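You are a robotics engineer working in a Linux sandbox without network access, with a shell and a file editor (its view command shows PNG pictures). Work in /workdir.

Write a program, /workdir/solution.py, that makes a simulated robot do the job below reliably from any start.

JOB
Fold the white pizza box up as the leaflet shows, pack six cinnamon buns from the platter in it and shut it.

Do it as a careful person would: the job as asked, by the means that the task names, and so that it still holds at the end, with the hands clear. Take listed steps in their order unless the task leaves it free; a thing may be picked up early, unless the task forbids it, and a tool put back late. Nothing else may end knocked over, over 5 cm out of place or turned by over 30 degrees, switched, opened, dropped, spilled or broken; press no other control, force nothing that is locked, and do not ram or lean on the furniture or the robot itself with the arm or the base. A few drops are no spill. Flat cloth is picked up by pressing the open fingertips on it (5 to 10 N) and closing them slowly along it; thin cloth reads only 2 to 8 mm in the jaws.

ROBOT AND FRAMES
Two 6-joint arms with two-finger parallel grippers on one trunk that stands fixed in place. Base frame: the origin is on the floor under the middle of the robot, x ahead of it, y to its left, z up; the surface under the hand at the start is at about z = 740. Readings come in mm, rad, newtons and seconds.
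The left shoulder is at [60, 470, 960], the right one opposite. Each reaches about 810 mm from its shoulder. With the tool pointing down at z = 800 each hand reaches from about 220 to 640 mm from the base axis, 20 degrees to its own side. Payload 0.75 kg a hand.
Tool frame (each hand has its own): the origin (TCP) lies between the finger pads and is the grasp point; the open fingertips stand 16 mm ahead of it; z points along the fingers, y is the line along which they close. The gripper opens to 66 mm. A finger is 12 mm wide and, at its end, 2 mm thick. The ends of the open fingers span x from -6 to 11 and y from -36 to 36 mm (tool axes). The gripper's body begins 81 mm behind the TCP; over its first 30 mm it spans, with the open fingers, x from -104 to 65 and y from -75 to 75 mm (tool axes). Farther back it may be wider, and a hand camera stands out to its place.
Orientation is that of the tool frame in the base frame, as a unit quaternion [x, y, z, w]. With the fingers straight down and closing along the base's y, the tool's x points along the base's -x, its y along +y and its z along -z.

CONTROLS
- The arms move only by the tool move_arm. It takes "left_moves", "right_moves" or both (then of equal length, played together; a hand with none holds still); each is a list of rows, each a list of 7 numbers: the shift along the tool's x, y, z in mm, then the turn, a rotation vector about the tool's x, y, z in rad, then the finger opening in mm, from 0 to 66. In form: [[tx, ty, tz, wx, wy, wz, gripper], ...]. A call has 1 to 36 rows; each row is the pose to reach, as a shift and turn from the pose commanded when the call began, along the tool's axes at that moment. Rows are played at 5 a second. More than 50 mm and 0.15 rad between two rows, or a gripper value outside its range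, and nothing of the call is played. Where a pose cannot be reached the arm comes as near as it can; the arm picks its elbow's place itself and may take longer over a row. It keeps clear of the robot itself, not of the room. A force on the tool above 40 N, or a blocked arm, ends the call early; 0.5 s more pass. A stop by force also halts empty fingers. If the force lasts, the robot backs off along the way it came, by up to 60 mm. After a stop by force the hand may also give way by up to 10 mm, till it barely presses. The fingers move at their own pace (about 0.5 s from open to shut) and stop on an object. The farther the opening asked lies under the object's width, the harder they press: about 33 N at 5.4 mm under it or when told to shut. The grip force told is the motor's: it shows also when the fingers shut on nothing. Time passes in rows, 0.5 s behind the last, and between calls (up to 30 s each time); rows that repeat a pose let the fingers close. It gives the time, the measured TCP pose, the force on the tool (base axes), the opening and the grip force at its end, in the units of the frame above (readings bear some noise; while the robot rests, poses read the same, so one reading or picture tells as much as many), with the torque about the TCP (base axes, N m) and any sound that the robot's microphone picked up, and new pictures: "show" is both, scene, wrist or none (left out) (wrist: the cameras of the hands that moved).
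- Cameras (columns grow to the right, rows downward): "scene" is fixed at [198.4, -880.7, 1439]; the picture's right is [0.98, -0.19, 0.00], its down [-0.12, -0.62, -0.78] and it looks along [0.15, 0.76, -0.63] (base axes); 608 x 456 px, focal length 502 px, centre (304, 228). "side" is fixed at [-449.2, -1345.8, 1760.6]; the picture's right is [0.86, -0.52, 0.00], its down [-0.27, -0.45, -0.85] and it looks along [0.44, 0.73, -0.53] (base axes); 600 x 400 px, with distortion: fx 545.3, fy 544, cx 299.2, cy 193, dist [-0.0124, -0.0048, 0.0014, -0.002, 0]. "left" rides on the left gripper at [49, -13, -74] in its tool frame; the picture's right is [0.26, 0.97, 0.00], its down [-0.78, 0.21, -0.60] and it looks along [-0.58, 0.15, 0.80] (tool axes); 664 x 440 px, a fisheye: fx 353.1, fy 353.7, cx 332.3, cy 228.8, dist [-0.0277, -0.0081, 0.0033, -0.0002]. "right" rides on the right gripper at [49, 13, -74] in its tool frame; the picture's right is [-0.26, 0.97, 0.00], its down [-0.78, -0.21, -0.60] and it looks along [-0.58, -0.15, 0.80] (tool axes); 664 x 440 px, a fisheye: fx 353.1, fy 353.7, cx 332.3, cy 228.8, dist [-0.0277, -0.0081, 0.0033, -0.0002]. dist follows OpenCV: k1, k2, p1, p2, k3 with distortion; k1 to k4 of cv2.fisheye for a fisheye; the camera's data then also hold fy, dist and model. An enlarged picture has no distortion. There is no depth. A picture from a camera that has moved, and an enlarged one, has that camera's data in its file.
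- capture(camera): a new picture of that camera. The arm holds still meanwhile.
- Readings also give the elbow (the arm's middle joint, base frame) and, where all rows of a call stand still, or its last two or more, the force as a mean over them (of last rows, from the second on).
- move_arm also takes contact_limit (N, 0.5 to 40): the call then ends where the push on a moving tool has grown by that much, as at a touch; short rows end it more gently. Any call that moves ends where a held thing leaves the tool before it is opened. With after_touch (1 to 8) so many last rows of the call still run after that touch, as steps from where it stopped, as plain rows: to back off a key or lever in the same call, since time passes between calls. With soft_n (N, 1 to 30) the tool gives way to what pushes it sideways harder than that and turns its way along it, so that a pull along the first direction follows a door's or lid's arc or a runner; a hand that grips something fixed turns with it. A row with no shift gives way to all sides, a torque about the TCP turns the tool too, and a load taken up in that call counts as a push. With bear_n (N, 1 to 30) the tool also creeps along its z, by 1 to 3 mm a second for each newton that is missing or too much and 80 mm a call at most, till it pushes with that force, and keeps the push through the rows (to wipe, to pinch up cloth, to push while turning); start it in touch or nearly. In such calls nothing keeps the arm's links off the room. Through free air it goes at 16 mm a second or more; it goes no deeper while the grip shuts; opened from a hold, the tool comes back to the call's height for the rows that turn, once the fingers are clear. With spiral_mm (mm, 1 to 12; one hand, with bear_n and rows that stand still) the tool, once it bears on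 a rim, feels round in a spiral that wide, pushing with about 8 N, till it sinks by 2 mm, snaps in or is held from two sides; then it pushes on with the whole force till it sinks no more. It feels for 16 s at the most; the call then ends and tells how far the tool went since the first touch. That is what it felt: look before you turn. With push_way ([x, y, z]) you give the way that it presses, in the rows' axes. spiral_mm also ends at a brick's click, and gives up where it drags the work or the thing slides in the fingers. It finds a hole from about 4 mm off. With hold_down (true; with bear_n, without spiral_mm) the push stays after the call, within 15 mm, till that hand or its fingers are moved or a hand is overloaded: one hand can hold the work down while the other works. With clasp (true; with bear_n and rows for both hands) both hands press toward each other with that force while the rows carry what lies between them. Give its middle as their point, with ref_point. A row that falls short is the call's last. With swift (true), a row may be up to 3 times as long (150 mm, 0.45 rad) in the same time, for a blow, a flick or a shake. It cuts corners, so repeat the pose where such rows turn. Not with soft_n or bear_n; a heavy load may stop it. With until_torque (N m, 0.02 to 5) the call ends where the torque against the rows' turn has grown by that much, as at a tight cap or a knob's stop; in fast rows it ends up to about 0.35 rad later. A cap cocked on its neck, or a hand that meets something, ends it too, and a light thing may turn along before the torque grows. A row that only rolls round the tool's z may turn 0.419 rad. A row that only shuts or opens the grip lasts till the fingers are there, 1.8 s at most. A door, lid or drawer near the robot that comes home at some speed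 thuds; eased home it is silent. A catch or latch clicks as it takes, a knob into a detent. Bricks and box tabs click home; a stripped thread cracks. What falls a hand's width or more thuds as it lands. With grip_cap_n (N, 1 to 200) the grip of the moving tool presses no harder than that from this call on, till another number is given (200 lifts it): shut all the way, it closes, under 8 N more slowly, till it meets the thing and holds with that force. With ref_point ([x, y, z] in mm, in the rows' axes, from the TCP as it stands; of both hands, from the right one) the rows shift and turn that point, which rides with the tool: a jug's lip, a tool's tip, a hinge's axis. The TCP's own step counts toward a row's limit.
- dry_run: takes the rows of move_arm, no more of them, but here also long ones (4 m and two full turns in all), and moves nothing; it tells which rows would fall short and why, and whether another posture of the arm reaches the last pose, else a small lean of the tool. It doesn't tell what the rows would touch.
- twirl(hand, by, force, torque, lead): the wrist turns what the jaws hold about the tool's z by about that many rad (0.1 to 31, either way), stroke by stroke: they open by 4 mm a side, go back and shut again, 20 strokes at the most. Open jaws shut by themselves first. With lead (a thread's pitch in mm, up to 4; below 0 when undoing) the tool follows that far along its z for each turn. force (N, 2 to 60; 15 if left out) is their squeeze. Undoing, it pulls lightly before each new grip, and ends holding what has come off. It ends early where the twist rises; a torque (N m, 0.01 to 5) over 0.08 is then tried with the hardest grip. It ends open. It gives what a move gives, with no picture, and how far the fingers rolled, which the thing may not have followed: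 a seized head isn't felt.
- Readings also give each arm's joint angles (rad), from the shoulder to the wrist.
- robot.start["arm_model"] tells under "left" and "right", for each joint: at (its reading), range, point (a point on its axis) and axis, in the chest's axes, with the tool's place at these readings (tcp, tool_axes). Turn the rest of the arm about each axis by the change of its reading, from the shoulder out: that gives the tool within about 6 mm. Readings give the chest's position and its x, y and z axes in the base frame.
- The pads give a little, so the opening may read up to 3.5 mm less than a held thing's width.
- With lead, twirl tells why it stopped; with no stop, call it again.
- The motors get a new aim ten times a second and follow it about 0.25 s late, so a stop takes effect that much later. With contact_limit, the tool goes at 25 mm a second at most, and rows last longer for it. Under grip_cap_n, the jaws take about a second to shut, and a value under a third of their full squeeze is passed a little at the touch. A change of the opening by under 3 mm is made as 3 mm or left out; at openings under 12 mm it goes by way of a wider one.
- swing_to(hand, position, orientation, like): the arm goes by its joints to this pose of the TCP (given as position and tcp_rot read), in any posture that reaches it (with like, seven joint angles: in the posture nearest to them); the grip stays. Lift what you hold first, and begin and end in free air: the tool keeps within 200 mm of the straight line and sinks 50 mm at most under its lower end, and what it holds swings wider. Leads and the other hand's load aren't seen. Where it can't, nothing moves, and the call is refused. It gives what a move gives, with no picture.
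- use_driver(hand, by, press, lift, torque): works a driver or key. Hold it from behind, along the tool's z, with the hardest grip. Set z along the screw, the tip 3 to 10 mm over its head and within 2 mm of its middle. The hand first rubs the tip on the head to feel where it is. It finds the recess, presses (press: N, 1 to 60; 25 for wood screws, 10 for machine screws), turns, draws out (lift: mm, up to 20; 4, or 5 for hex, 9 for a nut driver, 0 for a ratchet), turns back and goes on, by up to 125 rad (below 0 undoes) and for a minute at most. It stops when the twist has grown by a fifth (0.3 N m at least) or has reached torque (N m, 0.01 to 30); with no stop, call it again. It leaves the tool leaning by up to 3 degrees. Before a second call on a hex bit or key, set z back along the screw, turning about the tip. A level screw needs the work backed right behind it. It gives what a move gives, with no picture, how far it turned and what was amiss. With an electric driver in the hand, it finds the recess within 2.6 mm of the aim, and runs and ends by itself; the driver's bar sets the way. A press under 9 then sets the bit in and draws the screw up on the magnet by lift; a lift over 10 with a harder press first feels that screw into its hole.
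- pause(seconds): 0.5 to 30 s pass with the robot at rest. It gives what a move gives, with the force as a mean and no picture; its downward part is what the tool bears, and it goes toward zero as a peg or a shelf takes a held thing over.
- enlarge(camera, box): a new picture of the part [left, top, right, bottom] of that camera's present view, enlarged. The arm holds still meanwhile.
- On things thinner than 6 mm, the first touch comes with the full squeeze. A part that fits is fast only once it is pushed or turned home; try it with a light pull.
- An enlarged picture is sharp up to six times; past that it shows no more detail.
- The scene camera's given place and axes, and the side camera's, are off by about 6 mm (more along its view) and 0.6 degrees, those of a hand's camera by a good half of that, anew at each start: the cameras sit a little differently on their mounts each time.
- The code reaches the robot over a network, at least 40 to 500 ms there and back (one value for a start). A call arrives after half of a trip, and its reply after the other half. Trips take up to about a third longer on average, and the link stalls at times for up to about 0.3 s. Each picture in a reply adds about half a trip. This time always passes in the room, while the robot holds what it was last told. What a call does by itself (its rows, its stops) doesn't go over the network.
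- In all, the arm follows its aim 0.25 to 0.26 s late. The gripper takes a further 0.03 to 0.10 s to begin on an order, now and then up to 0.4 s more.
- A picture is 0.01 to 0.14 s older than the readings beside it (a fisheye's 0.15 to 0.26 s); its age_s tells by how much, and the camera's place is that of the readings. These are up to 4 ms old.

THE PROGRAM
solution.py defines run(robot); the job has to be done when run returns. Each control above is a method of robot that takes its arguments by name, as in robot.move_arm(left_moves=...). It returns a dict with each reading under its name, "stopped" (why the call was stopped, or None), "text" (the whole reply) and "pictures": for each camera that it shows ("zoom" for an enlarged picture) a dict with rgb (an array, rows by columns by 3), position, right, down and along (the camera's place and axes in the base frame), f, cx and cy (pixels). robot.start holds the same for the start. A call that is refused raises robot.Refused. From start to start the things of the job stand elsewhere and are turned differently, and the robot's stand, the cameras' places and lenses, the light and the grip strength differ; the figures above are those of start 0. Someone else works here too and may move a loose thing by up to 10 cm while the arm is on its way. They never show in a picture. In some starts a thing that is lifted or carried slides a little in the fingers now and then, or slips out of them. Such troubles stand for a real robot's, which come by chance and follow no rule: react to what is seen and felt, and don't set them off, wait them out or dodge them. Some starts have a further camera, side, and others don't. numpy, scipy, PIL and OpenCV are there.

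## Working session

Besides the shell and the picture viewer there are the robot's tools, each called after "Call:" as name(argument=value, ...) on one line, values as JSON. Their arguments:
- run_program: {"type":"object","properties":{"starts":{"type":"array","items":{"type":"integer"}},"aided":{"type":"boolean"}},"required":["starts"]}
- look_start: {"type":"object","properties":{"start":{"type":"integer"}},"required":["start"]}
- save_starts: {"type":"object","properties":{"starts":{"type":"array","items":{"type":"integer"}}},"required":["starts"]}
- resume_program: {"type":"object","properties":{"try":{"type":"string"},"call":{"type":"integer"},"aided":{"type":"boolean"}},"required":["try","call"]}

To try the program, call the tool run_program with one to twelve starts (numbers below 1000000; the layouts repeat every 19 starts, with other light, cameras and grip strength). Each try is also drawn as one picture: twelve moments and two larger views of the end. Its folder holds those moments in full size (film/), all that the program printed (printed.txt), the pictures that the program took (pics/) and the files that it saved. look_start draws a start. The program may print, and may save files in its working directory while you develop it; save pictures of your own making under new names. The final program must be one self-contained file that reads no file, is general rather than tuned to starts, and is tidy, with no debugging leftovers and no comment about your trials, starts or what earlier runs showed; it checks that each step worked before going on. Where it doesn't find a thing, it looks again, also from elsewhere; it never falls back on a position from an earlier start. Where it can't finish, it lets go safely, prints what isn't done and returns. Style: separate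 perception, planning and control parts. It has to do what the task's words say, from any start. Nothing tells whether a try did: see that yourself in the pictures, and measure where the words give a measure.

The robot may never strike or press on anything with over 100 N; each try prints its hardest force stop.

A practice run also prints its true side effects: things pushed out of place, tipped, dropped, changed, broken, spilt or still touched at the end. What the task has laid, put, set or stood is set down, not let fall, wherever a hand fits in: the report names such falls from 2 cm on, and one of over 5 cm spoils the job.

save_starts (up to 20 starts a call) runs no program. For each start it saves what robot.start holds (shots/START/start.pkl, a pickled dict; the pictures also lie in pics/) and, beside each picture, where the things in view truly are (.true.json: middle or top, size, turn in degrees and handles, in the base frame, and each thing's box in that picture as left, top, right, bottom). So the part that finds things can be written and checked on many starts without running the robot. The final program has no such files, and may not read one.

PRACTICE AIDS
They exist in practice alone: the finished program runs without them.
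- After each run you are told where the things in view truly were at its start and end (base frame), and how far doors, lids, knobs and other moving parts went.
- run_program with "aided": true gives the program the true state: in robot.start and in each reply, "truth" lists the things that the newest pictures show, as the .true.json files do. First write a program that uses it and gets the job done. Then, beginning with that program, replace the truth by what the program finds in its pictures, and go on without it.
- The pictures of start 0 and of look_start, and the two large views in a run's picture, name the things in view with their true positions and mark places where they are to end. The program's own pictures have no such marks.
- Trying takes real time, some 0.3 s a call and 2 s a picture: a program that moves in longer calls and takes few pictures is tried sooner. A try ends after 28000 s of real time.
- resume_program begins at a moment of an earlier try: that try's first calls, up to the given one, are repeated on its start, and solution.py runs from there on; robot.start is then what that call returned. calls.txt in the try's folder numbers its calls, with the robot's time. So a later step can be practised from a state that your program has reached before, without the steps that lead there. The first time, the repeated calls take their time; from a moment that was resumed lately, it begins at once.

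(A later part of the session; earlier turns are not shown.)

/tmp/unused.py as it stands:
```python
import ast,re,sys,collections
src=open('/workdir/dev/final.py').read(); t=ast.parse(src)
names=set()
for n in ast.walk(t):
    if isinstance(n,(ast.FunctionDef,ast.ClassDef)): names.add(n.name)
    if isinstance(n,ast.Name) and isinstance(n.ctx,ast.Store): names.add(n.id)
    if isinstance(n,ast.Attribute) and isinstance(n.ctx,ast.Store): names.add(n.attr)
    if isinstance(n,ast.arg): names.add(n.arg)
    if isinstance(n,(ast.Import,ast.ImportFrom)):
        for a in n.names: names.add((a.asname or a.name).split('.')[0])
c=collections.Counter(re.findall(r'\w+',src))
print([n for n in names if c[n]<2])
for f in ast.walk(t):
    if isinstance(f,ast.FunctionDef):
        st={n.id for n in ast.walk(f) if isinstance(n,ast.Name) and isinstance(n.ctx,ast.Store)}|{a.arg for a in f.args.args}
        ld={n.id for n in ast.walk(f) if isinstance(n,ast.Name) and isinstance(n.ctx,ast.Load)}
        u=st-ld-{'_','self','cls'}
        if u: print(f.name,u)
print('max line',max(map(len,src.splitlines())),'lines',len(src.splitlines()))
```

```bash
cd /workdir && cp dev/final_118.py solution.py; cat runs/123_*/log.txt | cut -c1-170 | head -40
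```

```text
scene [324 -88 741 0 t0] fw 90 iw 96 lf 41 lfe 90 ls 89 rbe 86 rs 89 wt 83
left [324 -88 741 0 t0] fw 90 iw 96 lf 41 lfe 90 ls 89 rbe 86 rs 89 wt 83
look 9 r t1688 [324 -88 0] d1,3,1 z0.5 a0.0,0.1 bw 28/29
   row 8 lean 26 r t1710 e1,-0,1 F-7,-7,2 g 2.3 15.2 [324 -88 741 0 t0] fw 90 iw 96 lf 89 llw 94 rfe 91 rlw 90 wt 83
   row 16 lean 57 r t1713 e1,-4,1 F-7,-11,5 g 2.2 15.2 [324 -88 741 0 t0] fw 90 iw 96 lf 126 llw 94 rfe 91 rlw 90 wt 83
   row 24 lean 16 r t1715 e2,1,1 F4,5,0 g 2.2 15.0 [325 -88 741 0 t0] fw 90 iw 96 lf 84 llw 94 ls 89 rfe 91 wt 83
   row 32 lean -12 r t1717 e1,2,-3 F-0,1,-2 g 2.2 14.8 [325 -89 742 0 t0] fw 90 iw 96 l -2 lf 52 llw 94 ls 89 rfe 90 wt 83
   row 40 lean 13 r t1720 e1,1,-3 F-8,-6,-4 g 2.2 14.6 [324 -89 742 0 t0] fw 90 iw 96 l 2 lf 40 ls 89 rfe 91 rs 89 wt 83
   row 48 lean 33 r t1722 e1,-3,-3 F-8,-15,-5 g 2.2 14.4 [325 -89 743 0 t1] fw 90 iw 96 l 5 lf 30 ls 89 rfe 91 rs 89 wt 83
   row 56 lean 19 r t1724 e1,2,-1 F6,9,-1 g 2.2 14.5 [325 -89 743 0 t1] fw 90 iw 96 l 4 lf 36 ls 89 rfe 90 rs 89 wt 83
   row 64 lean 6 r t1725 e1,2,-1 F9,7,-2 g 2.2 14.8 [325 -89 742 0 t0] fw 90 iw 96 l 2 lf 44 llw 94 ls 89 rfe 90 wt 83
  let go r t1728 e1,2,-0 F1,-0,-6 g 36.2 0.0 [325 -89 741 0 t0] fw 90 iw 96 lf 50 ls 89 rfe 90 rs 89 wt 84
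look 37 r t1737 [324 -86 1] d-0,3,1 z0.6 a0.0,0.1 bw 33/35
[323.8 -83.1 2.0] bw 33 fw 90 iw 96 l 2 lbe 90 lf 49 lfe 90 llw 95 ls 89 rbe 86 rfe 90 rlw 90 rs 89 wt 83
look 42 l t1746 [324 -86 1] d1,3,1 z0.4 a0.0,-0.0 
look 45 r t1750 [324 -86 1] d1,5,1 z0.8 a0.0,0.0 
    lead 58 to 118,175 L 115,174 115,174 R -38,87 -86,48 F1,-5 y-82 yaw1 bw 90 l 56 lf 50 t0
  swing_over None l t1777 e2,-2,-1 F1,1,-5 g 0.0 3.4 [321 -82 741 1 t0] bw 90 l 56 lbe 90 lf 50 llw 94 ls 89 rbe 90 rlw 90
  backstop uvh 1,-87,47 r t1774 e1,0,1 F-6,-8,5 g 61.5 0.9 [323 -86 741 1 t0] bw 90 fw 90 iw 96 l 56 lbe 90 lf 50 rfe 90 wt 83
    lead 59 to 74,152 L 72,151 39,181 R -38,87 -86,48 F8,2 y-82 yaw1 bw 90 l 56 lf 50 t0
    lead 61 to 72,126 L 72,125 39,155 R -38,87 -86,48 F10,2 y-82 yaw1 bw 90 l 58 lf 82 t0
  bend_flap 126.3429375023615 l t1782 e-1,1,-2 F-5,10,2 g 44.6 0.1 [321 -82 741 1 t0] bw 90 iw 96 l 58 lbe 90 lf 82 llw 94 rbe 90 wt 83
    lead 62 to 72,100 L 71,102 37,132 R -38,87 -86,48 F1,6 y-82 yaw1 bw 90 l 58 lf 103 t0
    lead 63 to 72,82 L 71,85 49,105 R -38,87 -86,48 F1,6 y-82 yaw1 bw 90 l 70 lf 110 t0
    lead 64 to 72,66 L 72,66 50,86 R -38,87 -86,48 F4,5 y-82 yaw1 bw 90 l 78 lf 114 t0
    lead 65 to 74,66 L 75,67 46,77 R -38,87 -86,48 F16,3 y-82 yaw1 bw 89 l 82 lf 113 t0
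    lead 66 to 46,77 L 95,59 40,79 R -40,87 -88,48 F-12,-3 y-80 yaw1 bw 89 l 81 lf 94 t0
  tuck True l t1789 e-1,-3,2 F6,-12,-3 g 58.3 0.4 [322 -80 741 1 t0] bw 89 fw 90 iw 96 l 81 lbe 90 lf 94 rbe 90 wt 83
    lead 67 to 48,67 L 100,46 45,66 R -40,87 -88,48 F-1,4 y-80 yaw1 bw 89 l 87 lf 92 t0
    lead 68 to 50,62 L 101,41 46,61 R -40,87 -88,48 F-2,5 y-80 yaw1 bw 89 l 89 lf 91 t0
    lead 71 to 50,58 L 101,37 46,57 R -65,195 -112,156 F-2,5 y-80 yaw1 bw 89 l 91 lf 89 t0
  press_home None l t1796 e-0,-0,-1 F0,-0,-5 g 58.0 0.0 [322 -80 741 1 t0] fw 90 iw 96 l 91 lf 89 llw 94 ls 89 rfe 90 wt 83
is_shut True 91+83 [322 -80 741 1 t0] bw 89 fw 90 iw 96 l 91 lbe 90 lf 89 wt 83
```

```bash
cd /workdir && python3 /tmp/unused.py; python3 -m pyflakes dev/final.py 2>&1 | head; awk 'length>130' dev/final.py | head; cp dev/final.py dev/final_124.py; cp dev/final.py solution.py; grep -n "FLAP = " dev/final.py
```

```text
[]
max line 129 lines 2342
python3.13: No module named pyflakes
870:FLAP = Crease("lid flap", (-16, LID_HINGE - LID_DEPTH), 90, 45, 33, flip=True)      # its spring holds the lid shut
```

Call:
run_program(starts=[326,327,328,329,330,331,332,333,334,335,336,337], aided=false)

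```text
start 326: the program ran to its end; ended at 1678 s after 1025 calls; force stops 3, the hardest at 50 N; side effects: none; picture: runs/124_start326/film.png
truly, at the start (base frame, mm): white pizza box middle [350.0, -173.0, 741.0], turned 168.0 degrees; cinnamon bun middle [358.0, 104.0, 762.0], turned -65.0 degrees; white pizza box inside top [350.0, -174.0, 743.0], turned 168.0 degrees; cinnamon bun middle [273.0, 98.0, 762.0], turned 161.0 degrees; cinnamon bun middle [437.0, 194.0, 762.0], turned 2.0 degrees; cinnamon bun middle [367.0, -80.0, 755.0], turned -19.0 degrees; cinnamon bun middle [443.0, 110.0, 762.0], turned 69.0 degrees; cinnamon bun middle [353.0, 188.0, 762.0], turned -132.0 degrees; platter middle [355.0, 146.0, 745.0], turned -86.0 degrees; white pizza box left side middle [475.0, -200.0, 741.0], turned to 0.0 degrees (shut 90.0, open 0.0); white pizza box back wall middle [326.0, -283.0, 741.0], turned to -0.0 degrees (shut 90.0, open 0.0); white pizza box left back ear middle [451.0, -310.0, 741.0], turned to 0.0 degrees (shut 90.0, open 0.0); white pizza box front wall middle [374.0, -62.0, 741.0], turned to -0.0 degrees (shut 90.0, open 0.0); white pizza box left front ear middle [499.0, -90.0, 741.0], turned to 0.0 degrees (shut 90.0, open 0.0); white pizza box wall top middle [380.0, -33.0, 741.0], turned to 0.0 degrees (shut 90.0, open 0.0); white pizza box right side middle [225.0, -146.0, 741.0], turned to 0.0 degrees (shut 90.0, open 0.0)
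truly, at the end (base frame, mm): white pizza box middle [317.0, -77.0, 741.0], turned -177.0 degrees; cinnamon bun middle [377.0, -113.0, 755.0], turned 6.0 degrees; white pizza box inside top [317.0, -79.0, 743.0], turned -177.0 degrees; cinnamon bun middle [260.0, -120.0, 755.0], turned -159.0 degrees; cinnamon bun middle [317.0, -113.0, 755.0], turned -147.0 degrees; cinnamon bun middle [371.0, -46.0, 755.0], turned 27.0 degrees; cinnamon bun middle [256.0, -57.0, 755.0], turned -99.0 degrees; cinnamon bun middle [313.0, -52.0, 755.0], turned 71.0 degrees; platter middle [355.0, 146.0, 745.0], turned -86.0 degrees; white pizza box wall top middle [312.0, 7.0, 795.0], turned to 82.8 degrees (shut 90.0, open 0.0); white pizza box front wall middle [312.0, 10.0, 768.0], turned to 89.5 degrees (shut 90.0, open 0.0); white pizza box left front ear middle [385.0, 11.0, 768.0], turned to 89.6 degrees (shut 90.0, open 0.0); white pizza box lid flap middle [313.0, -1.0, 772.0], turned to 88.5 degrees (shut 90.0, open 0.0); white pizza box inner wall middle [313.0, 3.0, 769.0], turned to 96.3 degrees (shut 90.0, open 0.0); white pizza box right front ear middle [240.0, 2.0, 768.0], turned to 89.6 degrees (shut 90.0, open 0.0); white pizza box lid middle [318.0, -83.0, 795.0], turned to 91.4 degrees (shut 90.0, open 0.0)
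truly, parts that move: white pizza box left side turns from 90 (shut) to 0 (open) degrees: 0 at the start, 0 to 146.1 on the way, 88.9 at the end; white pizza box back wall turns from 90 (shut) to 0 (open) degrees: -0 at the start, -0.2 to 90.5 on the way, 88.6 at the end; white pizza box left back ear turns from 90 (shut) to 0 (open) degrees: 0 at the start, -27.1 to 90.1 on the way, 89.5 at the end; white pizza box front wall turns from 90 (shut) to 0 (open) degrees: -0 at the start, -0.1 to 94.1 on the way, 89.5 at the end; white pizza box left front ear turns from 90 (shut) to 0 (open) degrees: 0 at the start, -27 to 118.5 on the way, 89.6 at the end; white pizza box wall top turns from 90 (shut) to 0 (open) degrees: 0 at the start, -0.3 to 84.1 on the way, 82.8 at the end; white pizza box right side turns from 90 (shut) to 0 (open) degrees: 0 at the start, 0 to 142.6 on the way, 88.9 at the end; white pizza box right back ear turns from 90 (shut) to 0 (open) degrees: 0 at the start, -17.5 to 90 on the way, 89.6 at the end
Done: find the blank
Done: clear the blank
Done: fold the sides up
Done: turn the front ears in
Done: crease the inner wall
Done: crease the front wall
Done: lock the front wall
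Done: turn the back ears in
Done: fold the lid's wings
Done: fold the lid's flap
Done: raise the back wall
Done: pack the buns
Done: shut the lid

start 327: the program ran to its end; ended at 1772 s after 995 calls; force stops 4, the hardest at 49 N; side effects: none; picture: runs/124_start327/film.png
truly, at the start (base frame, mm): white pizza box middle [439.0, -230.0, 741.0], turned 171.0 degrees; cinnamon bun middle [339.0, 69.0, 762.0], turned 147.0 degrees; white pizza box inside top [438.0, -231.0, 743.0], turned 171.0 degrees; cinnamon bun middle [437.0, 137.0, 762.0], turned -146.0 degrees; cinnamon bun middle [422.0, 54.0, 762.0], turned -79.0 degrees; cinnamon bun middle [506.0, 39.0, 762.0], turned 55.0 degrees; cinnamon bun middle [521.0, 122.0, 762.0], turned -12.0 degrees; cinnamon bun middle [353.0, 151.0, 762.0], turned 80.0 degrees; platter middle [430.0, 95.0, 745.0], turned -100.0 degrees; white pizza box right side middle [312.0, -209.0, 741.0], turned to 0.0 degrees (shut 90.0, open 0.0); white pizza box right front ear middle [330.0, -98.0, 741.0], turned to -0.0 degrees (shut 90.0, open 0.0); white pizza box right back ear middle [294.0, -320.0, 741.0], turned to 0.0 degrees (shut 90.0, open 0.0); white pizza box inner wall middle [466.0, -59.0, 741.0], turned to -0.0 degrees (shut 90.0, open 0.0); white pizza box front wall middle [457.0, -118.0, 741.0], turned to -0.0 degrees (shut 90.0, open 0.0); white pizza box wall top middle [462.0, -88.0, 741.0], turned to -0.0 degrees (shut 90.0, open 0.0); white pizza box back wall middle [421.0, -342.0, 741.0], turned to -0.0 degrees (shut 90.0, open 0.0)
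truly, at the end (base frame, mm): white pizza box middle [321.0, -89.0, 741.0], turned -179.0 degrees; cinnamon bun middle [377.0, -127.0, 755.0], turned 111.0 degrees; white pizza box inside top [321.0, -91.0, 743.0], turned -179.0 degrees; cinnamon bun middle [376.0, -62.0, 755.0], turned -77.0 degrees; cinnamon bun middle [321.0, -67.0, 755.0], turned 56.0 degrees; white pizza box wall top middle [320.0, -6.0, 795.0], turned to 81.6 degrees (shut 90.0, open 0.0); platter middle [430.0, 95.0, 745.0], turned -100.0 degrees; white pizza box front wall middle [320.0, -2.0, 768.0], turned to 89.5 degrees (shut 90.0, open 0.0); white pizza box inner wall middle [320.0, -10.0, 769.0], turned to 97.5 degrees (shut 90.0, open 0.0); white pizza box left front ear middle [393.0, -5.0, 768.0], turned to 89.6 degrees (shut 90.0, open 0.0); white pizza box lid flap middle [320.0, -14.0, 771.0], turned to 86.9 degrees (shut 90.0, open 0.0); white pizza box right front ear middle [248.0, -7.0, 768.0], turned to 89.6 degrees (shut 90.0, open 0.0); white pizza box lid middle [321.0, -96.0, 794.0], turned to 92.9 degrees (shut 90.0, open 0.0); white pizza box left lid wing middle [418.0, -92.0, 773.0], turned to 90.0 degrees (shut 90.0, open 0.0); white pizza box left side middle [423.0, -88.0, 768.0], turned to 89.4 degrees (shut 90.0, open 0.0); white pizza box right lid wing middle [225.0, -94.0, 773.0], turned to 92.6 degrees (shut 90.0, open 0.0)
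truly, parts that move: white pizza box right side turns from 90 (shut) to 0 (open) degrees: 0 at the start, 0 to 141.5 on the way, 88.9 at the end; white pizza box right front ear turns from 90 (shut) to 0 (open) degrees: -0 at the start, -14.4 to 99.5 on the way, 89.6 at the end; white pizza box right back ear turns from 90 (shut) to 0 (open) degrees: 0 at the start, -14.4 to 90.2 on the way, 89.5 at the end; white pizza box inner wall turns from 90 (shut) to 0 (open) degrees: -0 at the start, -0 to 151.7 on the way, 97.5 at the end; white pizza box front wall turns from 90 (shut) to 0 (open) degrees: -0 at the start, -0.1 to 92.4 on the way, 89.5 at the end; white pizza box wall top turns from 90 (shut) to 0 (open) degrees: -0 at the start, -0.3 to 82.5 on the way, 81.6 at the end; white pizza box back wall turns from 90 (shut) to 0 (open) degrees: -0 at the start, -0.4 to 90.5 on the way, 87.7 at the end; white pizza box left side turns from 90 (shut) to 0 (open) degrees: 0 at the start, 0 to 143.4 on the way, 89.4 at the end
Done: find the blank
Done: clear the blank
Done: fold the sides up
Done: turn the front ears in
Done: crease the inner wall
Done: crease the front wall
Done: lock the front wall
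Done: turn the back ears in
Done: fold the lid's wings
Done: fold the lid's flap
Done: raise the back wall
Done: pack the buns
Done: shut the lid

start 328: the program ran to its end; ended at 1996 s after 1084 calls; force stops 4, the hardest at 46 N; side effects: none; picture: runs/124_start328/film.png
truly, at the start (base frame, mm): white pizza box middle [394.0, -260.0, 741.0], turned 158.0 degrees; cinnamon bun middle [428.0, 146.0, 762.0], turned 2.0 degrees; white pizza box inside top [394.0, -261.0, 743.0], turned 158.0 degrees; cinnamon bun middle [258.0, 133.0, 762.0], turned 94.0 degrees; cinnamon bun middle [265.0, 49.0, 762.0], turned 161.0 degrees; cinnamon bun middle [343.0, 140.0, 762.0], turned -132.0 degrees; cinnamon bun middle [434.0, 62.0, 762.0], turned 69.0 degrees; cinnamon bun middle [349.0, 56.0, 762.0], turned -65.0 degrees; white pizza box right front ear middle [317.0, -108.0, 741.0], turned to -0.0 degrees (shut 90.0, open 0.0); white pizza box right side middle [275.0, -213.0, 741.0], turned to 0.0 degrees (shut 90.0, open 0.0); white pizza box front wall middle [436.0, -155.0, 741.0], turned to -0.0 degrees (shut 90.0, open 0.0); white pizza box wall top middle [447.0, -127.0, 741.0], turned to -0.0 degrees (shut 90.0, open 0.0); white pizza box inner wall middle [458.0, -99.0, 741.0], turned to -0.0 degrees (shut 90.0, open 0.0); platter middle [346.0, 98.0, 745.0], turned -86.0 degrees; white pizza box right back ear middle [234.0, -317.0, 741.0], turned to 0.0 degrees (shut 90.0, open 0.0); white pizza box left front ear middle [555.0, -202.0, 741.0], turned to -0.0 degrees (shut 90.0, open 0.0)
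truly, at the end (base frame, mm): white pizza box middle [315.0, -89.0, 741.0], turned -175.0 degrees; cinnamon bun middle [374.0, -123.0, 755.0], turned -171.0 degrees; white pizza box inside top [315.0, -91.0, 743.0], turned -175.0 degrees; cinnamon bun middle [258.0, -135.0, 755.0], turned -167.0 degrees; cinnamon bun middle [317.0, -127.0, 755.0], turned -142.0 degrees; cinnamon bun middle [370.0, -59.0, 755.0], turned 4.0 degrees; cinnamon bun middle [253.0, -71.0, 755.0], turned -114.0 degrees; cinnamon bun middle [310.0, -65.0, 755.0], turned 76.0 degrees; platter middle [346.0, 98.0, 745.0], turned -86.0 degrees; white pizza box wall top middle [307.0, -6.0, 795.0], turned to 81.1 degrees (shut 90.0, open 0.0); white pizza box front wall middle [307.0, -3.0, 768.0], turned to 89.5 degrees (shut 90.0, open 0.0); white pizza box left front ear middle [379.0, 0.0, 768.0], turned to 89.6 degrees (shut 90.0, open 0.0); white pizza box inner wall middle [307.0, -10.0, 769.0], turned to 98.1 degrees (shut 90.0, open 0.0); white pizza box lid flap middle [308.0, -14.0, 772.0], turned to 87.2 degrees (shut 90.0, open 0.0); white pizza box right front ear middle [235.0, -13.0, 768.0], turned to 89.6 degrees (shut 90.0, open 0.0); white pizza box lid middle [315.0, -96.0, 794.0], turned to 92.6 degrees (shut 90.0, open 0.0)
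truly, parts that move: white pizza box right front ear turns from 90 (shut) to 0 (open) degrees: -0 at the start, -9.5 to 100.8 on the way, 89.6 at the end; white pizza box right side turns from 90 (shut) to 0 (open) degrees: 0 at the start, 0 to 138.7 on the way, 89.4 at the end; white pizza box front wall turns from 90 (shut) to 0 (open) degrees: -0 at the start, -0.1 to 93 on the way, 89.5 at the end; white pizza box wall top turns from 90 (shut) to 0 (open) degrees: -0 at the start, -0.8 to 81.8 on the way, 81.1 at the end; white pizza box inner wall turns from 90 (shut) to 0 (open) degrees: -0 at the start, -0 to 150.8 on the way, 98.1 at the end; white pizza box right back ear turns from 90 (shut) to 0 (open) degrees: 0 at the start, -9.5 to 90 on the way, 89.4 at the end; white pizza box left front ear turns from 90 (shut) to 0 (open) degrees: -0 at the start, -15.6 to 101.4 on the way, 89.6 at the end; white pizza box back wall turns from 90 (shut) to 0 (open) degrees: -0 at the start, -0.4 to 90.5 on the way, 87.7 at the end
Done: find the blank
Done: clear the blank
Done: fold the sides up
Done: turn the front ears in
Done: crease the inner wall
Done: crease the front wall
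Done: lock the front wall
Done: turn the back ears in
Done: fold the lid's wings
Done: fold the lid's flap
Done: raise the back wall
Done: pack the buns
Done: shut the lid

start 329: the program ran to its end; ended at 1736 s after 1049 calls; force stops 3, the hardest at 49 N; side effects: none; picture: runs/124_start329/film.png
truly, at the start (base frame, mm): white pizza box middle [343.0, -222.0, 741.0], turned -175.0 degrees; cinnamon bun middle [255.0, 185.0, 762.0], turned 93.0 degrees; white pizza box inside top [343.0, -223.0, 743.0], turned -175.0 degrees; cinnamon bun middle [339.0, 189.0, 762.0], turned -133.0 degrees; cinnamon bun middle [424.0, 193.0, 762.0], turned 1.0 degrees; cinnamon bun middle [259.0, 101.0, 762.0], turned 160.0 degrees; cinnamon bun middle [429.0, 110.0, 762.0], turned 68.0 degrees; cinnamon bun middle [344.0, 105.0, 762.0], turned -66.0 degrees; platter middle [342.0, 147.0, 745.0], turned -87.0 degrees; white pizza box inner wall middle [328.0, -50.0, 741.0], turned to -0.0 degrees (shut 90.0, open 0.0); white pizza box wall top middle [330.0, -79.0, 741.0], turned to -0.0 degrees (shut 90.0, open 0.0); white pizza box front wall middle [333.0, -109.0, 741.0], turned to -0.0 degrees (shut 90.0, open 0.0); white pizza box right front ear middle [206.0, -121.0, 741.0], turned to -0.0 degrees (shut 90.0, open 0.0); white pizza box left front ear middle [461.0, -98.0, 741.0], turned to -0.0 degrees (shut 90.0, open 0.0); white pizza box right side middle [216.0, -233.0, 741.0], turned to 0.0 degrees (shut 90.0, open 0.0); white pizza box left side middle [471.0, -210.0, 741.0], turned to 0.0 degrees (shut 90.0, open 0.0)
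truly, at the end (base frame, mm): white pizza box middle [333.0, -75.0, 741.0], turned -168.0 degrees; cinnamon bun middle [397.0, -97.0, 755.0], turned -168.0 degrees; white pizza box inside top [333.0, -76.0, 743.0], turned -168.0 degrees; cinnamon bun middle [282.0, -123.0, 755.0], turned -155.0 degrees; cinnamon bun middle [340.0, -111.0, 755.0], turned -96.0 degrees; cinnamon bun middle [384.0, -36.0, 755.0], turned 35.0 degrees; cinnamon bun middle [265.0, -64.0, 755.0], turned -89.0 degrees; cinnamon bun middle [327.0, -52.0, 755.0], turned 79.0 degrees; platter middle [342.0, 147.0, 745.0], turned -87.0 degrees; white pizza box wall top middle [315.0, 7.0, 795.0], turned to 81.5 degrees (shut 90.0, open 0.0); white pizza box left front ear middle [386.0, 22.0, 768.0], turned to 89.6 degrees (shut 90.0, open 0.0); white pizza box front wall middle [314.0, 10.0, 768.0], turned to 89.5 degrees (shut 90.0, open 0.0); white pizza box lid flap middle [317.0, -1.0, 773.0], turned to 88.3 degrees (shut 90.0, open 0.0); white pizza box inner wall middle [316.0, 3.0, 769.0], turned to 97.7 degrees (shut 90.0, open 0.0); white pizza box right front ear middle [244.0, -9.0, 768.0], turned to 89.6 degrees (shut 90.0, open 0.0); white pizza box lid middle [334.0, -81.0, 795.0], turned to 91.5 degrees (shut 90.0, open 0.0)
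truly, parts that move: white pizza box inner wall turns from 90 (shut) to 0 (open) degrees: -0 at the start, -0 to 153.3 on the way, 97.7 at the end; white pizza box wall top turns from 90 (shut) to 0 (open) degrees: -0 at the start, -0.9 to 83.1 on the way, 81.5 at the end; white pizza box front wall turns from 90 (shut) to 0 (open) degrees: -0 at the start, -0.1 to 92 on the way, 89.5 at the end; white pizza box right front ear turns from 90 (shut) to 0 (open) degrees: -0 at the start, -7.3 to 99.5 on the way, 89.6 at the end; white pizza box left front ear turns from 90 (shut) to 0 (open) degrees: -0 at the start, -8 to 99.5 on the way, 89.6 at the end; white pizza box right side turns from 90 (shut) to 0 (open) degrees: 0 at the start, 0 to 137.5 on the way, 88.9 at the end; white pizza box left side turns from 90 (shut) to 0 (open) degrees: 0 at the start, 0 to 138.6 on the way, 88.9 at the end; white pizza box back wall turns from 90 (shut) to 0 (open) degrees: -0 at the start, -0.2 to 90.5 on the way, 88.3 at the end
Done: find the blank
Done: clear the blank
Done: fold the sides up
Done: turn the front ears in
Done: crease the inner wall
Done: crease the front wall
Done: lock the front wall
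Done: turn the back ears in
Done: fold the lid's wings
Done: fold the lid's flap
Done: raise the back wall
Done: pack the buns
Done: shut the lid

start 330: the program ran to its end; ended at 1665 s after 1034 calls; force stops 3, the hardest at 52 N; side effects: none; picture: runs/124_start330/film.png
truly, at the start (base frame, mm): white pizza box middle [452.0, -199.0, 741.0], turned -175.0 degrees; cinnamon bun middle [405.0, 58.0, 762.0], turned -69.0 degrees; white pizza box inside top [452.0, -201.0, 743.0], turned -175.0 degrees; cinnamon bun middle [320.0, 142.0, 762.0], turned 90.0 degrees; cinnamon bun middle [490.0, 142.0, 762.0], turned -2.0 degrees; cinnamon bun middle [320.0, 58.0, 762.0], turned 157.0 degrees; cinnamon bun middle [435.0, -109.0, 755.0], turned -32.0 degrees; cinnamon bun middle [405.0, 142.0, 762.0], turned -136.0 degrees; platter middle [405.0, 100.0, 745.0], turned -90.0 degrees; white pizza box right front ear middle [315.0, -98.0, 741.0], turned to 0.0 degrees (shut 90.0, open 0.0); white pizza box right side middle [324.0, -210.0, 741.0], turned to 0.0 degrees (shut 90.0, open 0.0); white pizza box inner wall middle [437.0, -27.0, 741.0], turned to -0.0 degrees (shut 90.0, open 0.0); white pizza box front wall middle [442.0, -86.0, 741.0], turned to 0.0 degrees (shut 90.0, open 0.0); white pizza box wall top middle [440.0, -56.0, 741.0], turned to 0.0 degrees (shut 90.0, open 0.0); white pizza box right back ear middle [334.0, -322.0, 741.0], turned to 0.0 degrees (shut 90.0, open 0.0); white pizza box back wall middle [462.0, -312.0, 741.0], turned to -0.0 degrees (shut 90.0, open 0.0)
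truly, at the end (base frame, mm): white pizza box middle [315.0, -90.0, 741.0], turned -174.0 degrees; cinnamon bun middle [310.0, -65.0, 755.0], turned -60.0 degrees; white pizza box inside top [315.0, -92.0, 743.0], turned -174.0 degrees; cinnamon bun middle [377.0, -124.0, 755.0], turned 130.0 degrees; cinnamon bun middle [260.0, -131.0, 755.0], turned -176.0 degrees; cinnamon bun middle [369.0, -59.0, 755.0], turned -59.0 degrees; cinnamon bun middle [253.0, -72.0, 755.0], turned -81.0 degrees; platter middle [405.0, 100.0, 745.0], turned -90.0 degrees; white pizza box wall top middle [306.0, -7.0, 795.0], turned to 81.7 degrees (shut 90.0, open 0.0); white pizza box left front ear middle [379.0, 0.0, 768.0], turned to 89.6 degrees (shut 90.0, open 0.0); white pizza box front wall middle [306.0, -4.0, 768.0], turned to 89.5 degrees (shut 90.0, open 0.0); white pizza box lid flap middle [307.0, -15.0, 773.0], turned to 88.5 degrees (shut 90.0, open 0.0); white pizza box inner wall middle [307.0, -11.0, 769.0], turned to 97.5 degrees (shut 90.0, open 0.0); white pizza box right front ear middle [234.0, -15.0, 768.0], turned to 89.6 degrees (shut 90.0, open 0.0); white pizza box lid middle [315.0, -97.0, 795.0], turned to 91.3 degrees (shut 90.0, open 0.0); white pizza box left lid wing middle [411.0, -84.0, 774.0], turned to 90.3 degrees (shut 90.0, open 0.0)
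truly, parts that move: white pizza box right front ear turns from 90 (shut) to 0 (open) degrees: 0 at the start, -10 to 106 on the way, 89.6 at the end; white pizza box right side turns from 90 (shut) to 0 (open) degrees: 0 at the start, 0 to 140.2 on the way, 88.9 at the end; white pizza box inner wall turns from 90 (shut) to 0 (open) degrees: -0 at the start, -0 to 152.3 on the way, 97.5 at the end; white pizza box front wall turns from 90 (shut) to 0 (open) degrees: 0 at the start, -0.1 to 93.8 on the way, 89.5 at the end; white pizza box wall top turns from 90 (shut) to 0 (open) degrees: 0 at the start, -0.5 to 83.1 on the way, 81.7 at the end; white pizza box right back ear turns from 90 (shut) to 0 (open) degrees: 0 at the start, -10 to 90 on the way, 89.7 at the end; white pizza box back wall turns from 90 (shut) to 0 (open) degrees: -0 at the start, -0.1 to 90.5 on the way, 88.5 at the end; white pizza box left side turns from 90 (shut) to 0 (open) degrees: 0 at the start, 0 to 143.1 on the way, 88.9 at the end
Done: find the blank
Done: clear the blank
Done: fold the sides up
Done: turn the front ears in
Done: crease the inner wall
Done: crease the front wall
Done: lock the front wall
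Done: turn the back ears in
Done: fold the lid's wings
Done: fold the lid's flap
Done: raise the back wall
Done: pack the buns
Done: shut the lid

start 331: the program ran to its end; ended at 1683 s after 1060 calls; force stops 3, the hardest at 43 N; side effects: none; picture: runs/124_start331/film.png
truly, at the start (base frame, mm): white pizza box middle [447.0, -191.0, 741.0], turned 173.0 degrees; cinnamon bun middle [484.0, 141.0, 762.0], turned -148.0 degrees; white pizza box inside top [447.0, -193.0, 743.0], turned 173.0 degrees; cinnamon bun middle [551.0, 41.0, 762.0], turned 53.0 degrees; cinnamon bun middle [384.0, 76.0, 762.0], turned 145.0 degrees; cinnamon bun middle [401.0, 158.0, 762.0], turned 78.0 degrees; cinnamon bun middle [467.0, 59.0, 762.0], turned -81.0 degrees; cinnamon bun middle [568.0, 124.0, 762.0], turned -14.0 degrees; white pizza box right side middle [320.0, -175.0, 741.0], turned to 0.0 degrees (shut 90.0, open 0.0); white pizza box front wall middle [461.0, -79.0, 741.0], turned to -0.0 degrees (shut 90.0, open 0.0); white pizza box right front ear middle [334.0, -63.0, 741.0], turned to -0.0 degrees (shut 90.0, open 0.0); white pizza box wall top middle [465.0, -49.0, 741.0], turned to -0.0 degrees (shut 90.0, open 0.0); white pizza box inner wall middle [469.0, -20.0, 741.0], turned to -0.0 degrees (shut 90.0, open 0.0); white pizza box right back ear middle [306.0, -287.0, 741.0], turned to 0.0 degrees (shut 90.0, open 0.0); white pizza box back wall middle [433.0, -304.0, 741.0], turned to -0.0 degrees (shut 90.0, open 0.0); white pizza box left side middle [574.0, -207.0, 741.0], turned to 0.0 degrees (shut 90.0, open 0.0)
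truly, at the end (base frame, mm): white pizza box middle [331.0, -79.0, 741.0], turned -179.0 degrees; cinnamon bun middle [394.0, -113.0, 755.0], turned 109.0 degrees; white pizza box inside top [331.0, -80.0, 743.0], turned -179.0 degrees; cinnamon bun middle [276.0, -116.0, 755.0], turned 91.0 degrees; cinnamon bun middle [331.0, -115.0, 755.0], turned -153.0 degrees; cinnamon bun middle [386.0, -49.0, 755.0], turned -81.0 degrees; cinnamon bun middle [270.0, -56.0, 755.0], turned -96.0 degrees; cinnamon bun middle [329.0, -51.0, 755.0], turned 53.0 degrees; white pizza box wall top middle [329.0, 5.0, 795.0], turned to 82.0 degrees (shut 90.0, open 0.0); white pizza box front wall middle [328.0, 8.0, 768.0], turned to 89.5 degrees (shut 90.0, open 0.0); white pizza box lid flap middle [329.0, -3.0, 773.0], turned to 88.7 degrees (shut 90.0, open 0.0); white pizza box inner wall middle [329.0, 1.0, 769.0], turned to 97.1 degrees (shut 90.0, open 0.0); platter middle [476.0, 100.0, 745.0], turned -102.0 degrees; white pizza box left front ear middle [401.0, 6.0, 768.0], turned to 89.6 degrees (shut 90.0, open 0.0); white pizza box right front ear middle [256.0, 3.0, 768.0], turned to 89.6 degrees (shut 90.0, open 0.0); white pizza box lid middle [331.0, -85.0, 795.0], turned to 91.2 degrees (shut 90.0, open 0.0)
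truly, parts that move: white pizza box right side turns from 90 (shut) to 0 (open) degrees: 0 at the start, 0 to 137.9 on the way, 88.9 at the end; white pizza box front wall turns from 90 (shut) to 0 (open) degrees: -0 at the start, -0.1 to 93.3 on the way, 89.5 at the end; white pizza box right front ear turns from 90 (shut) to 0 (open) degrees: -0 at the start, -9.4 to 102.5 on the way, 89.6 at the end; white pizza box wall top turns from 90 (shut) to 0 (open) degrees: -0 at the start, -0.6 to 83.4 on the way, 82 at the end; white pizza box inner wall turns from 90 (shut) to 0 (open) degrees: -0 at the start, -0 to 154.4 on the way, 97.1 at the end; white pizza box right back ear turns from 90 (shut) to 0 (open) degrees: 0 at the start, -9.4 to 90 on the way, 89.6 at the end; white pizza box back wall turns from 90 (shut) to 0 (open) degrees: -0 at the start, -0.1 to 90.5 on the way, 88.6 at the end; white pizza box left side turns from 90 (shut) to 0 (open) degrees: 0 at the start, 0 to 142.8 on the way, 88.9 at the end
Done: find the blank
Done: clear the blank
Done: fold the sides up
Done: turn the front ears in
Done: crease the inner wall
Done: crease the front wall
Done: lock the front wall
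Done: turn the back ears in
Done: fold the lid's wings
Done: fold the lid's flap
Done: raise the back wall
Done: pack the buns
Done: shut the lid

start 332: the program ran to its end; ended at 1858 s after 1062 calls; force stops 3, the hardest at 44 N; side effects: none; picture: runs/124_start332/film.png
truly, at the start (base frame, mm): white pizza box middle [333.0, -170.0, 741.0], turned -171.0 degrees; cinnamon bun middle [251.0, 106.0, 762.0], turned 157.0 degrees; white pizza box inside top [333.0, -172.0, 743.0], turned -171.0 degrees; cinnamon bun middle [336.0, 106.0, 762.0], turned -69.0 degrees; cinnamon bun middle [337.0, 190.0, 762.0], turned -136.0 degrees; cinnamon bun middle [252.0, 190.0, 762.0], turned 90.0 degrees; cinnamon bun middle [422.0, 189.0, 762.0], turned -2.0 degrees; cinnamon bun middle [324.0, -75.0, 755.0], turned 133.0 degrees; white pizza box left side middle [460.0, -150.0, 741.0], turned to 0.0 degrees (shut 90.0, open 0.0); white pizza box front wall middle [315.0, -58.0, 741.0], turned to -0.0 degrees (shut 90.0, open 0.0); white pizza box left front ear middle [442.0, -39.0, 741.0], turned to 0.0 degrees (shut 90.0, open 0.0); white pizza box back wall middle [351.0, -282.0, 741.0], turned to -0.0 degrees (shut 90.0, open 0.0); white pizza box wall top middle [310.0, -29.0, 741.0], turned to 0.0 degrees (shut 90.0, open 0.0); white pizza box left back ear middle [477.0, -261.0, 741.0], turned to 0.0 degrees (shut 90.0, open 0.0); white pizza box inner wall middle [306.0, 0.0, 741.0], turned to -0.0 degrees (shut 90.0, open 0.0); white pizza box right side middle [207.0, -190.0, 741.0], turned to 0.0 degrees (shut 90.0, open 0.0)
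truly, at the end (base frame, mm): white pizza box middle [338.0, -83.0, 741.0], turned -177.0 degrees; cinnamon bun middle [332.0, -57.0, 755.0], turned 156.0 degrees; white pizza box inside top [338.0, -85.0, 743.0], turned -177.0 degrees; cinnamon bun middle [396.0, -121.0, 755.0], turned 178.0 degrees; cinnamon bun middle [281.0, -123.0, 755.0], turned -163.0 degrees; cinnamon bun middle [341.0, -122.0, 755.0], turned -108.0 degrees; cinnamon bun middle [395.0, -57.0, 755.0], turned -44.0 degrees; cinnamon bun middle [279.0, -60.0, 755.0], turned -51.0 degrees; platter middle [336.0, 148.0, 745.0], turned -90.0 degrees; white pizza box wall top middle [334.0, 1.0, 795.0], turned to 82.8 degrees (shut 90.0, open 0.0); white pizza box front wall middle [334.0, 4.0, 768.0], turned to 89.5 degrees (shut 90.0, open 0.0); white pizza box lid flap middle [334.0, -7.0, 772.0], turned to 89.8 degrees (shut 90.0, open 0.0); white pizza box inner wall middle [334.0, -3.0, 769.0], turned to 96.4 degrees (shut 90.0, open 0.0); white pizza box left front ear middle [407.0, 4.0, 768.0], turned to 89.6 degrees (shut 90.0, open 0.0); white pizza box lid middle [338.0, -88.0, 794.0], turned to 90.3 degrees (shut 90.0, open 0.0); white pizza box left lid wing middle [435.0, -80.0, 774.0], turned to 89.9 degrees (shut 90.0, open 0.0)
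truly, parts that move: white pizza box left side turns from 90 (shut) to 0 (open) degrees: 0 at the start, 0 to 145 on the way, 88.9 at the end; white pizza box front wall turns from 90 (shut) to 0 (open) degrees: -0 at the start, -0.1 to 91.6 on the way, 89.5 at the end; white pizza box left front ear turns from 90 (shut) to 0 (open) degrees: 0 at the start, -24.5 to 96.7 on the way, 89.6 at the end; white pizza box back wall turns from 90 (shut) to 0 (open) degrees: -0 at the start, -1 to 90.5 on the way, 89.7 at the end; white pizza box wall top turns from 90 (shut) to 0 (open) degrees: 0 at the start, -0.2 to 84.2 on the way, 82.8 at the end; white pizza box left back ear turns from 90 (shut) to 0 (open) degrees: 0 at the start, -24.6 to 90.1 on the way, 89.6 at the end; white pizza box inner wall turns from 90 (shut) to 0 (open) degrees: -0 at the start, -0 to 154 on the way, 96.4 at the end; white pizza box right side turns from 90 (shut) to 0 (open) degrees: 0 at the start, 0 to 145.4 on the way, 88.9 at the end
Done: find the blank
Done: clear the blank
Done: fold the sides up
Done: turn the front ears in
Done: crease the inner wall
Done: crease the front wall
Done: lock the front wall
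Done: turn the back ears in
Done: fold the lid's wings
Done: fold the lid's flap
Done: raise the back wall
Done: pack the buns
Done: shut the lid

start 333: the program ran to its end; ended at 1638 s after 1001 calls; force stops 3, the hardest at 40 N; side effects: none; picture: runs/124_start333/film.png
truly, at the start (base frame, mm): white pizza box middle [454.0, -242.0, 741.0], turned -172.0 degrees; cinnamon bun middle [320.0, 58.0, 762.0], turned 157.0 degrees; white pizza box inside top [454.0, -244.0, 743.0], turned -172.0 degrees; cinnamon bun middle [320.0, 142.0, 762.0], turned 90.0 degrees; cinnamon bun middle [490.0, 142.0, 762.0], turned -2.0 degrees; cinnamon bun middle [405.0, 142.0, 762.0], turned -136.0 degrees; cinnamon bun middle [490.0, 58.0, 762.0], turned 65.0 degrees; cinnamon bun middle [405.0, 58.0, 762.0], turned -69.0 degrees; white pizza box right front ear middle [311.0, -148.0, 741.0], turned to -0.0 degrees (shut 90.0, open 0.0); platter middle [405.0, 100.0, 745.0], turned -90.0 degrees; white pizza box right side middle [327.0, -260.0, 741.0], turned to 0.0 degrees (shut 90.0, open 0.0); white pizza box front wall middle [438.0, -130.0, 741.0], turned to -0.0 degrees (shut 90.0, open 0.0); white pizza box wall top middle [433.0, -100.0, 741.0], turned to -0.0 degrees (shut 90.0, open 0.0); white pizza box inner wall middle [429.0, -71.0, 741.0], turned to -0.0 degrees (shut 90.0, open 0.0); white pizza box right back ear middle [343.0, -371.0, 741.0], turned to 0.0 degrees (shut 90.0, open 0.0); white pizza box left front ear middle [564.0, -112.0, 741.0], turned to -0.0 degrees (shut 90.0, open 0.0)
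truly, at the end (base frame, mm): white pizza box middle [324.0, -88.0, 741.0], turned 180.0 degrees; cinnamon bun middle [380.0, -128.0, 755.0], turned 143.0 degrees; white pizza box inside top [324.0, -90.0, 743.0], turned 180.0 degrees; cinnamon bun middle [262.0, -125.0, 755.0], turned 178.0 degrees; cinnamon bun middle [323.0, -127.0, 755.0], turned -160.0 degrees; cinnamon bun middle [380.0, -62.0, 755.0], turned -64.0 degrees; cinnamon bun middle [264.0, -60.0, 755.0], turned -84.0 degrees; cinnamon bun middle [322.0, -64.0, 755.0], turned 63.0 degrees; platter middle [405.0, 100.0, 745.0], turned -90.0 degrees; white pizza box wall top middle [324.0, -5.0, 795.0], turned to 82.1 degrees (shut 90.0, open 0.0); white pizza box front wall middle [324.0, -1.0, 768.0], turned to 89.5 degrees (shut 90.0, open 0.0); white pizza box lid flap middle [324.0, -13.0, 773.0], turned to 87.8 degrees (shut 90.0, open 0.0); white pizza box inner wall middle [324.0, -9.0, 769.0], turned to 97.1 degrees (shut 90.0, open 0.0); white pizza box left front ear middle [396.0, -5.0, 768.0], turned to 89.6 degrees (shut 90.0, open 0.0); white pizza box right front ear middle [251.0, -5.0, 768.0], turned to 89.6 degrees (shut 90.0, open 0.0); white pizza box lid middle [324.0, -95.0, 795.0], turned to 91.9 degrees (shut 90.0, open 0.0)
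truly, parts that move: white pizza box right front ear turns from 90 (shut) to 0 (open) degrees: -0 at the start, -13.6 to 92.7 on the way, 89.6 at the end; white pizza box right side turns from 90 (shut) to 0 (open) degrees: 0 at the start, 0 to 140.9 on the way, 88.9 at the end; white pizza box front wall turns from 90 (shut) to 0 (open) degrees: -0 at the start, -0.1 to 90.6 on the way, 89.5 at the end; white pizza box wall top turns from 90 (shut) to 0 (open) degrees: -0 at the start, -0.4 to 83.5 on the way, 82.1 at the end; white pizza box inner wall turns from 90 (shut) to 0 (open) degrees: -0 at the start, -0 to 152.3 on the way, 97.1 at the end; white pizza box right back ear turns from 90 (shut) to 0 (open) degrees: 0 at the start, -13.6 to 90 on the way, 89.4 at the end; white pizza box left front ear turns from 90 (shut) to 0 (open) degrees: -0 at the start, -20.8 to 95.1 on the way, 89.6 at the end; white pizza box back wall turns from 90 (shut) to 0 (open) degrees: -0 at the start, -0.1 to 90.5 on the way, 87.8 at the end
Done: find the blank
Done: clear the blank
Done: fold the sides up
Done: turn the front ears in
Done: crease the inner wall
Done: crease the front wall
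Done: lock the front wall
Done: turn the back ears in
Done: fold the lid's wings
Done: fold the lid's flap
Done: raise the back wall
Done: pack the buns
Done: shut the lid

start 334: the program ran to its end; ended at 1789 s after 1029 calls; force stops 4, the hardest at 40 N; side effects: none; picture: runs/124_start334/film.png
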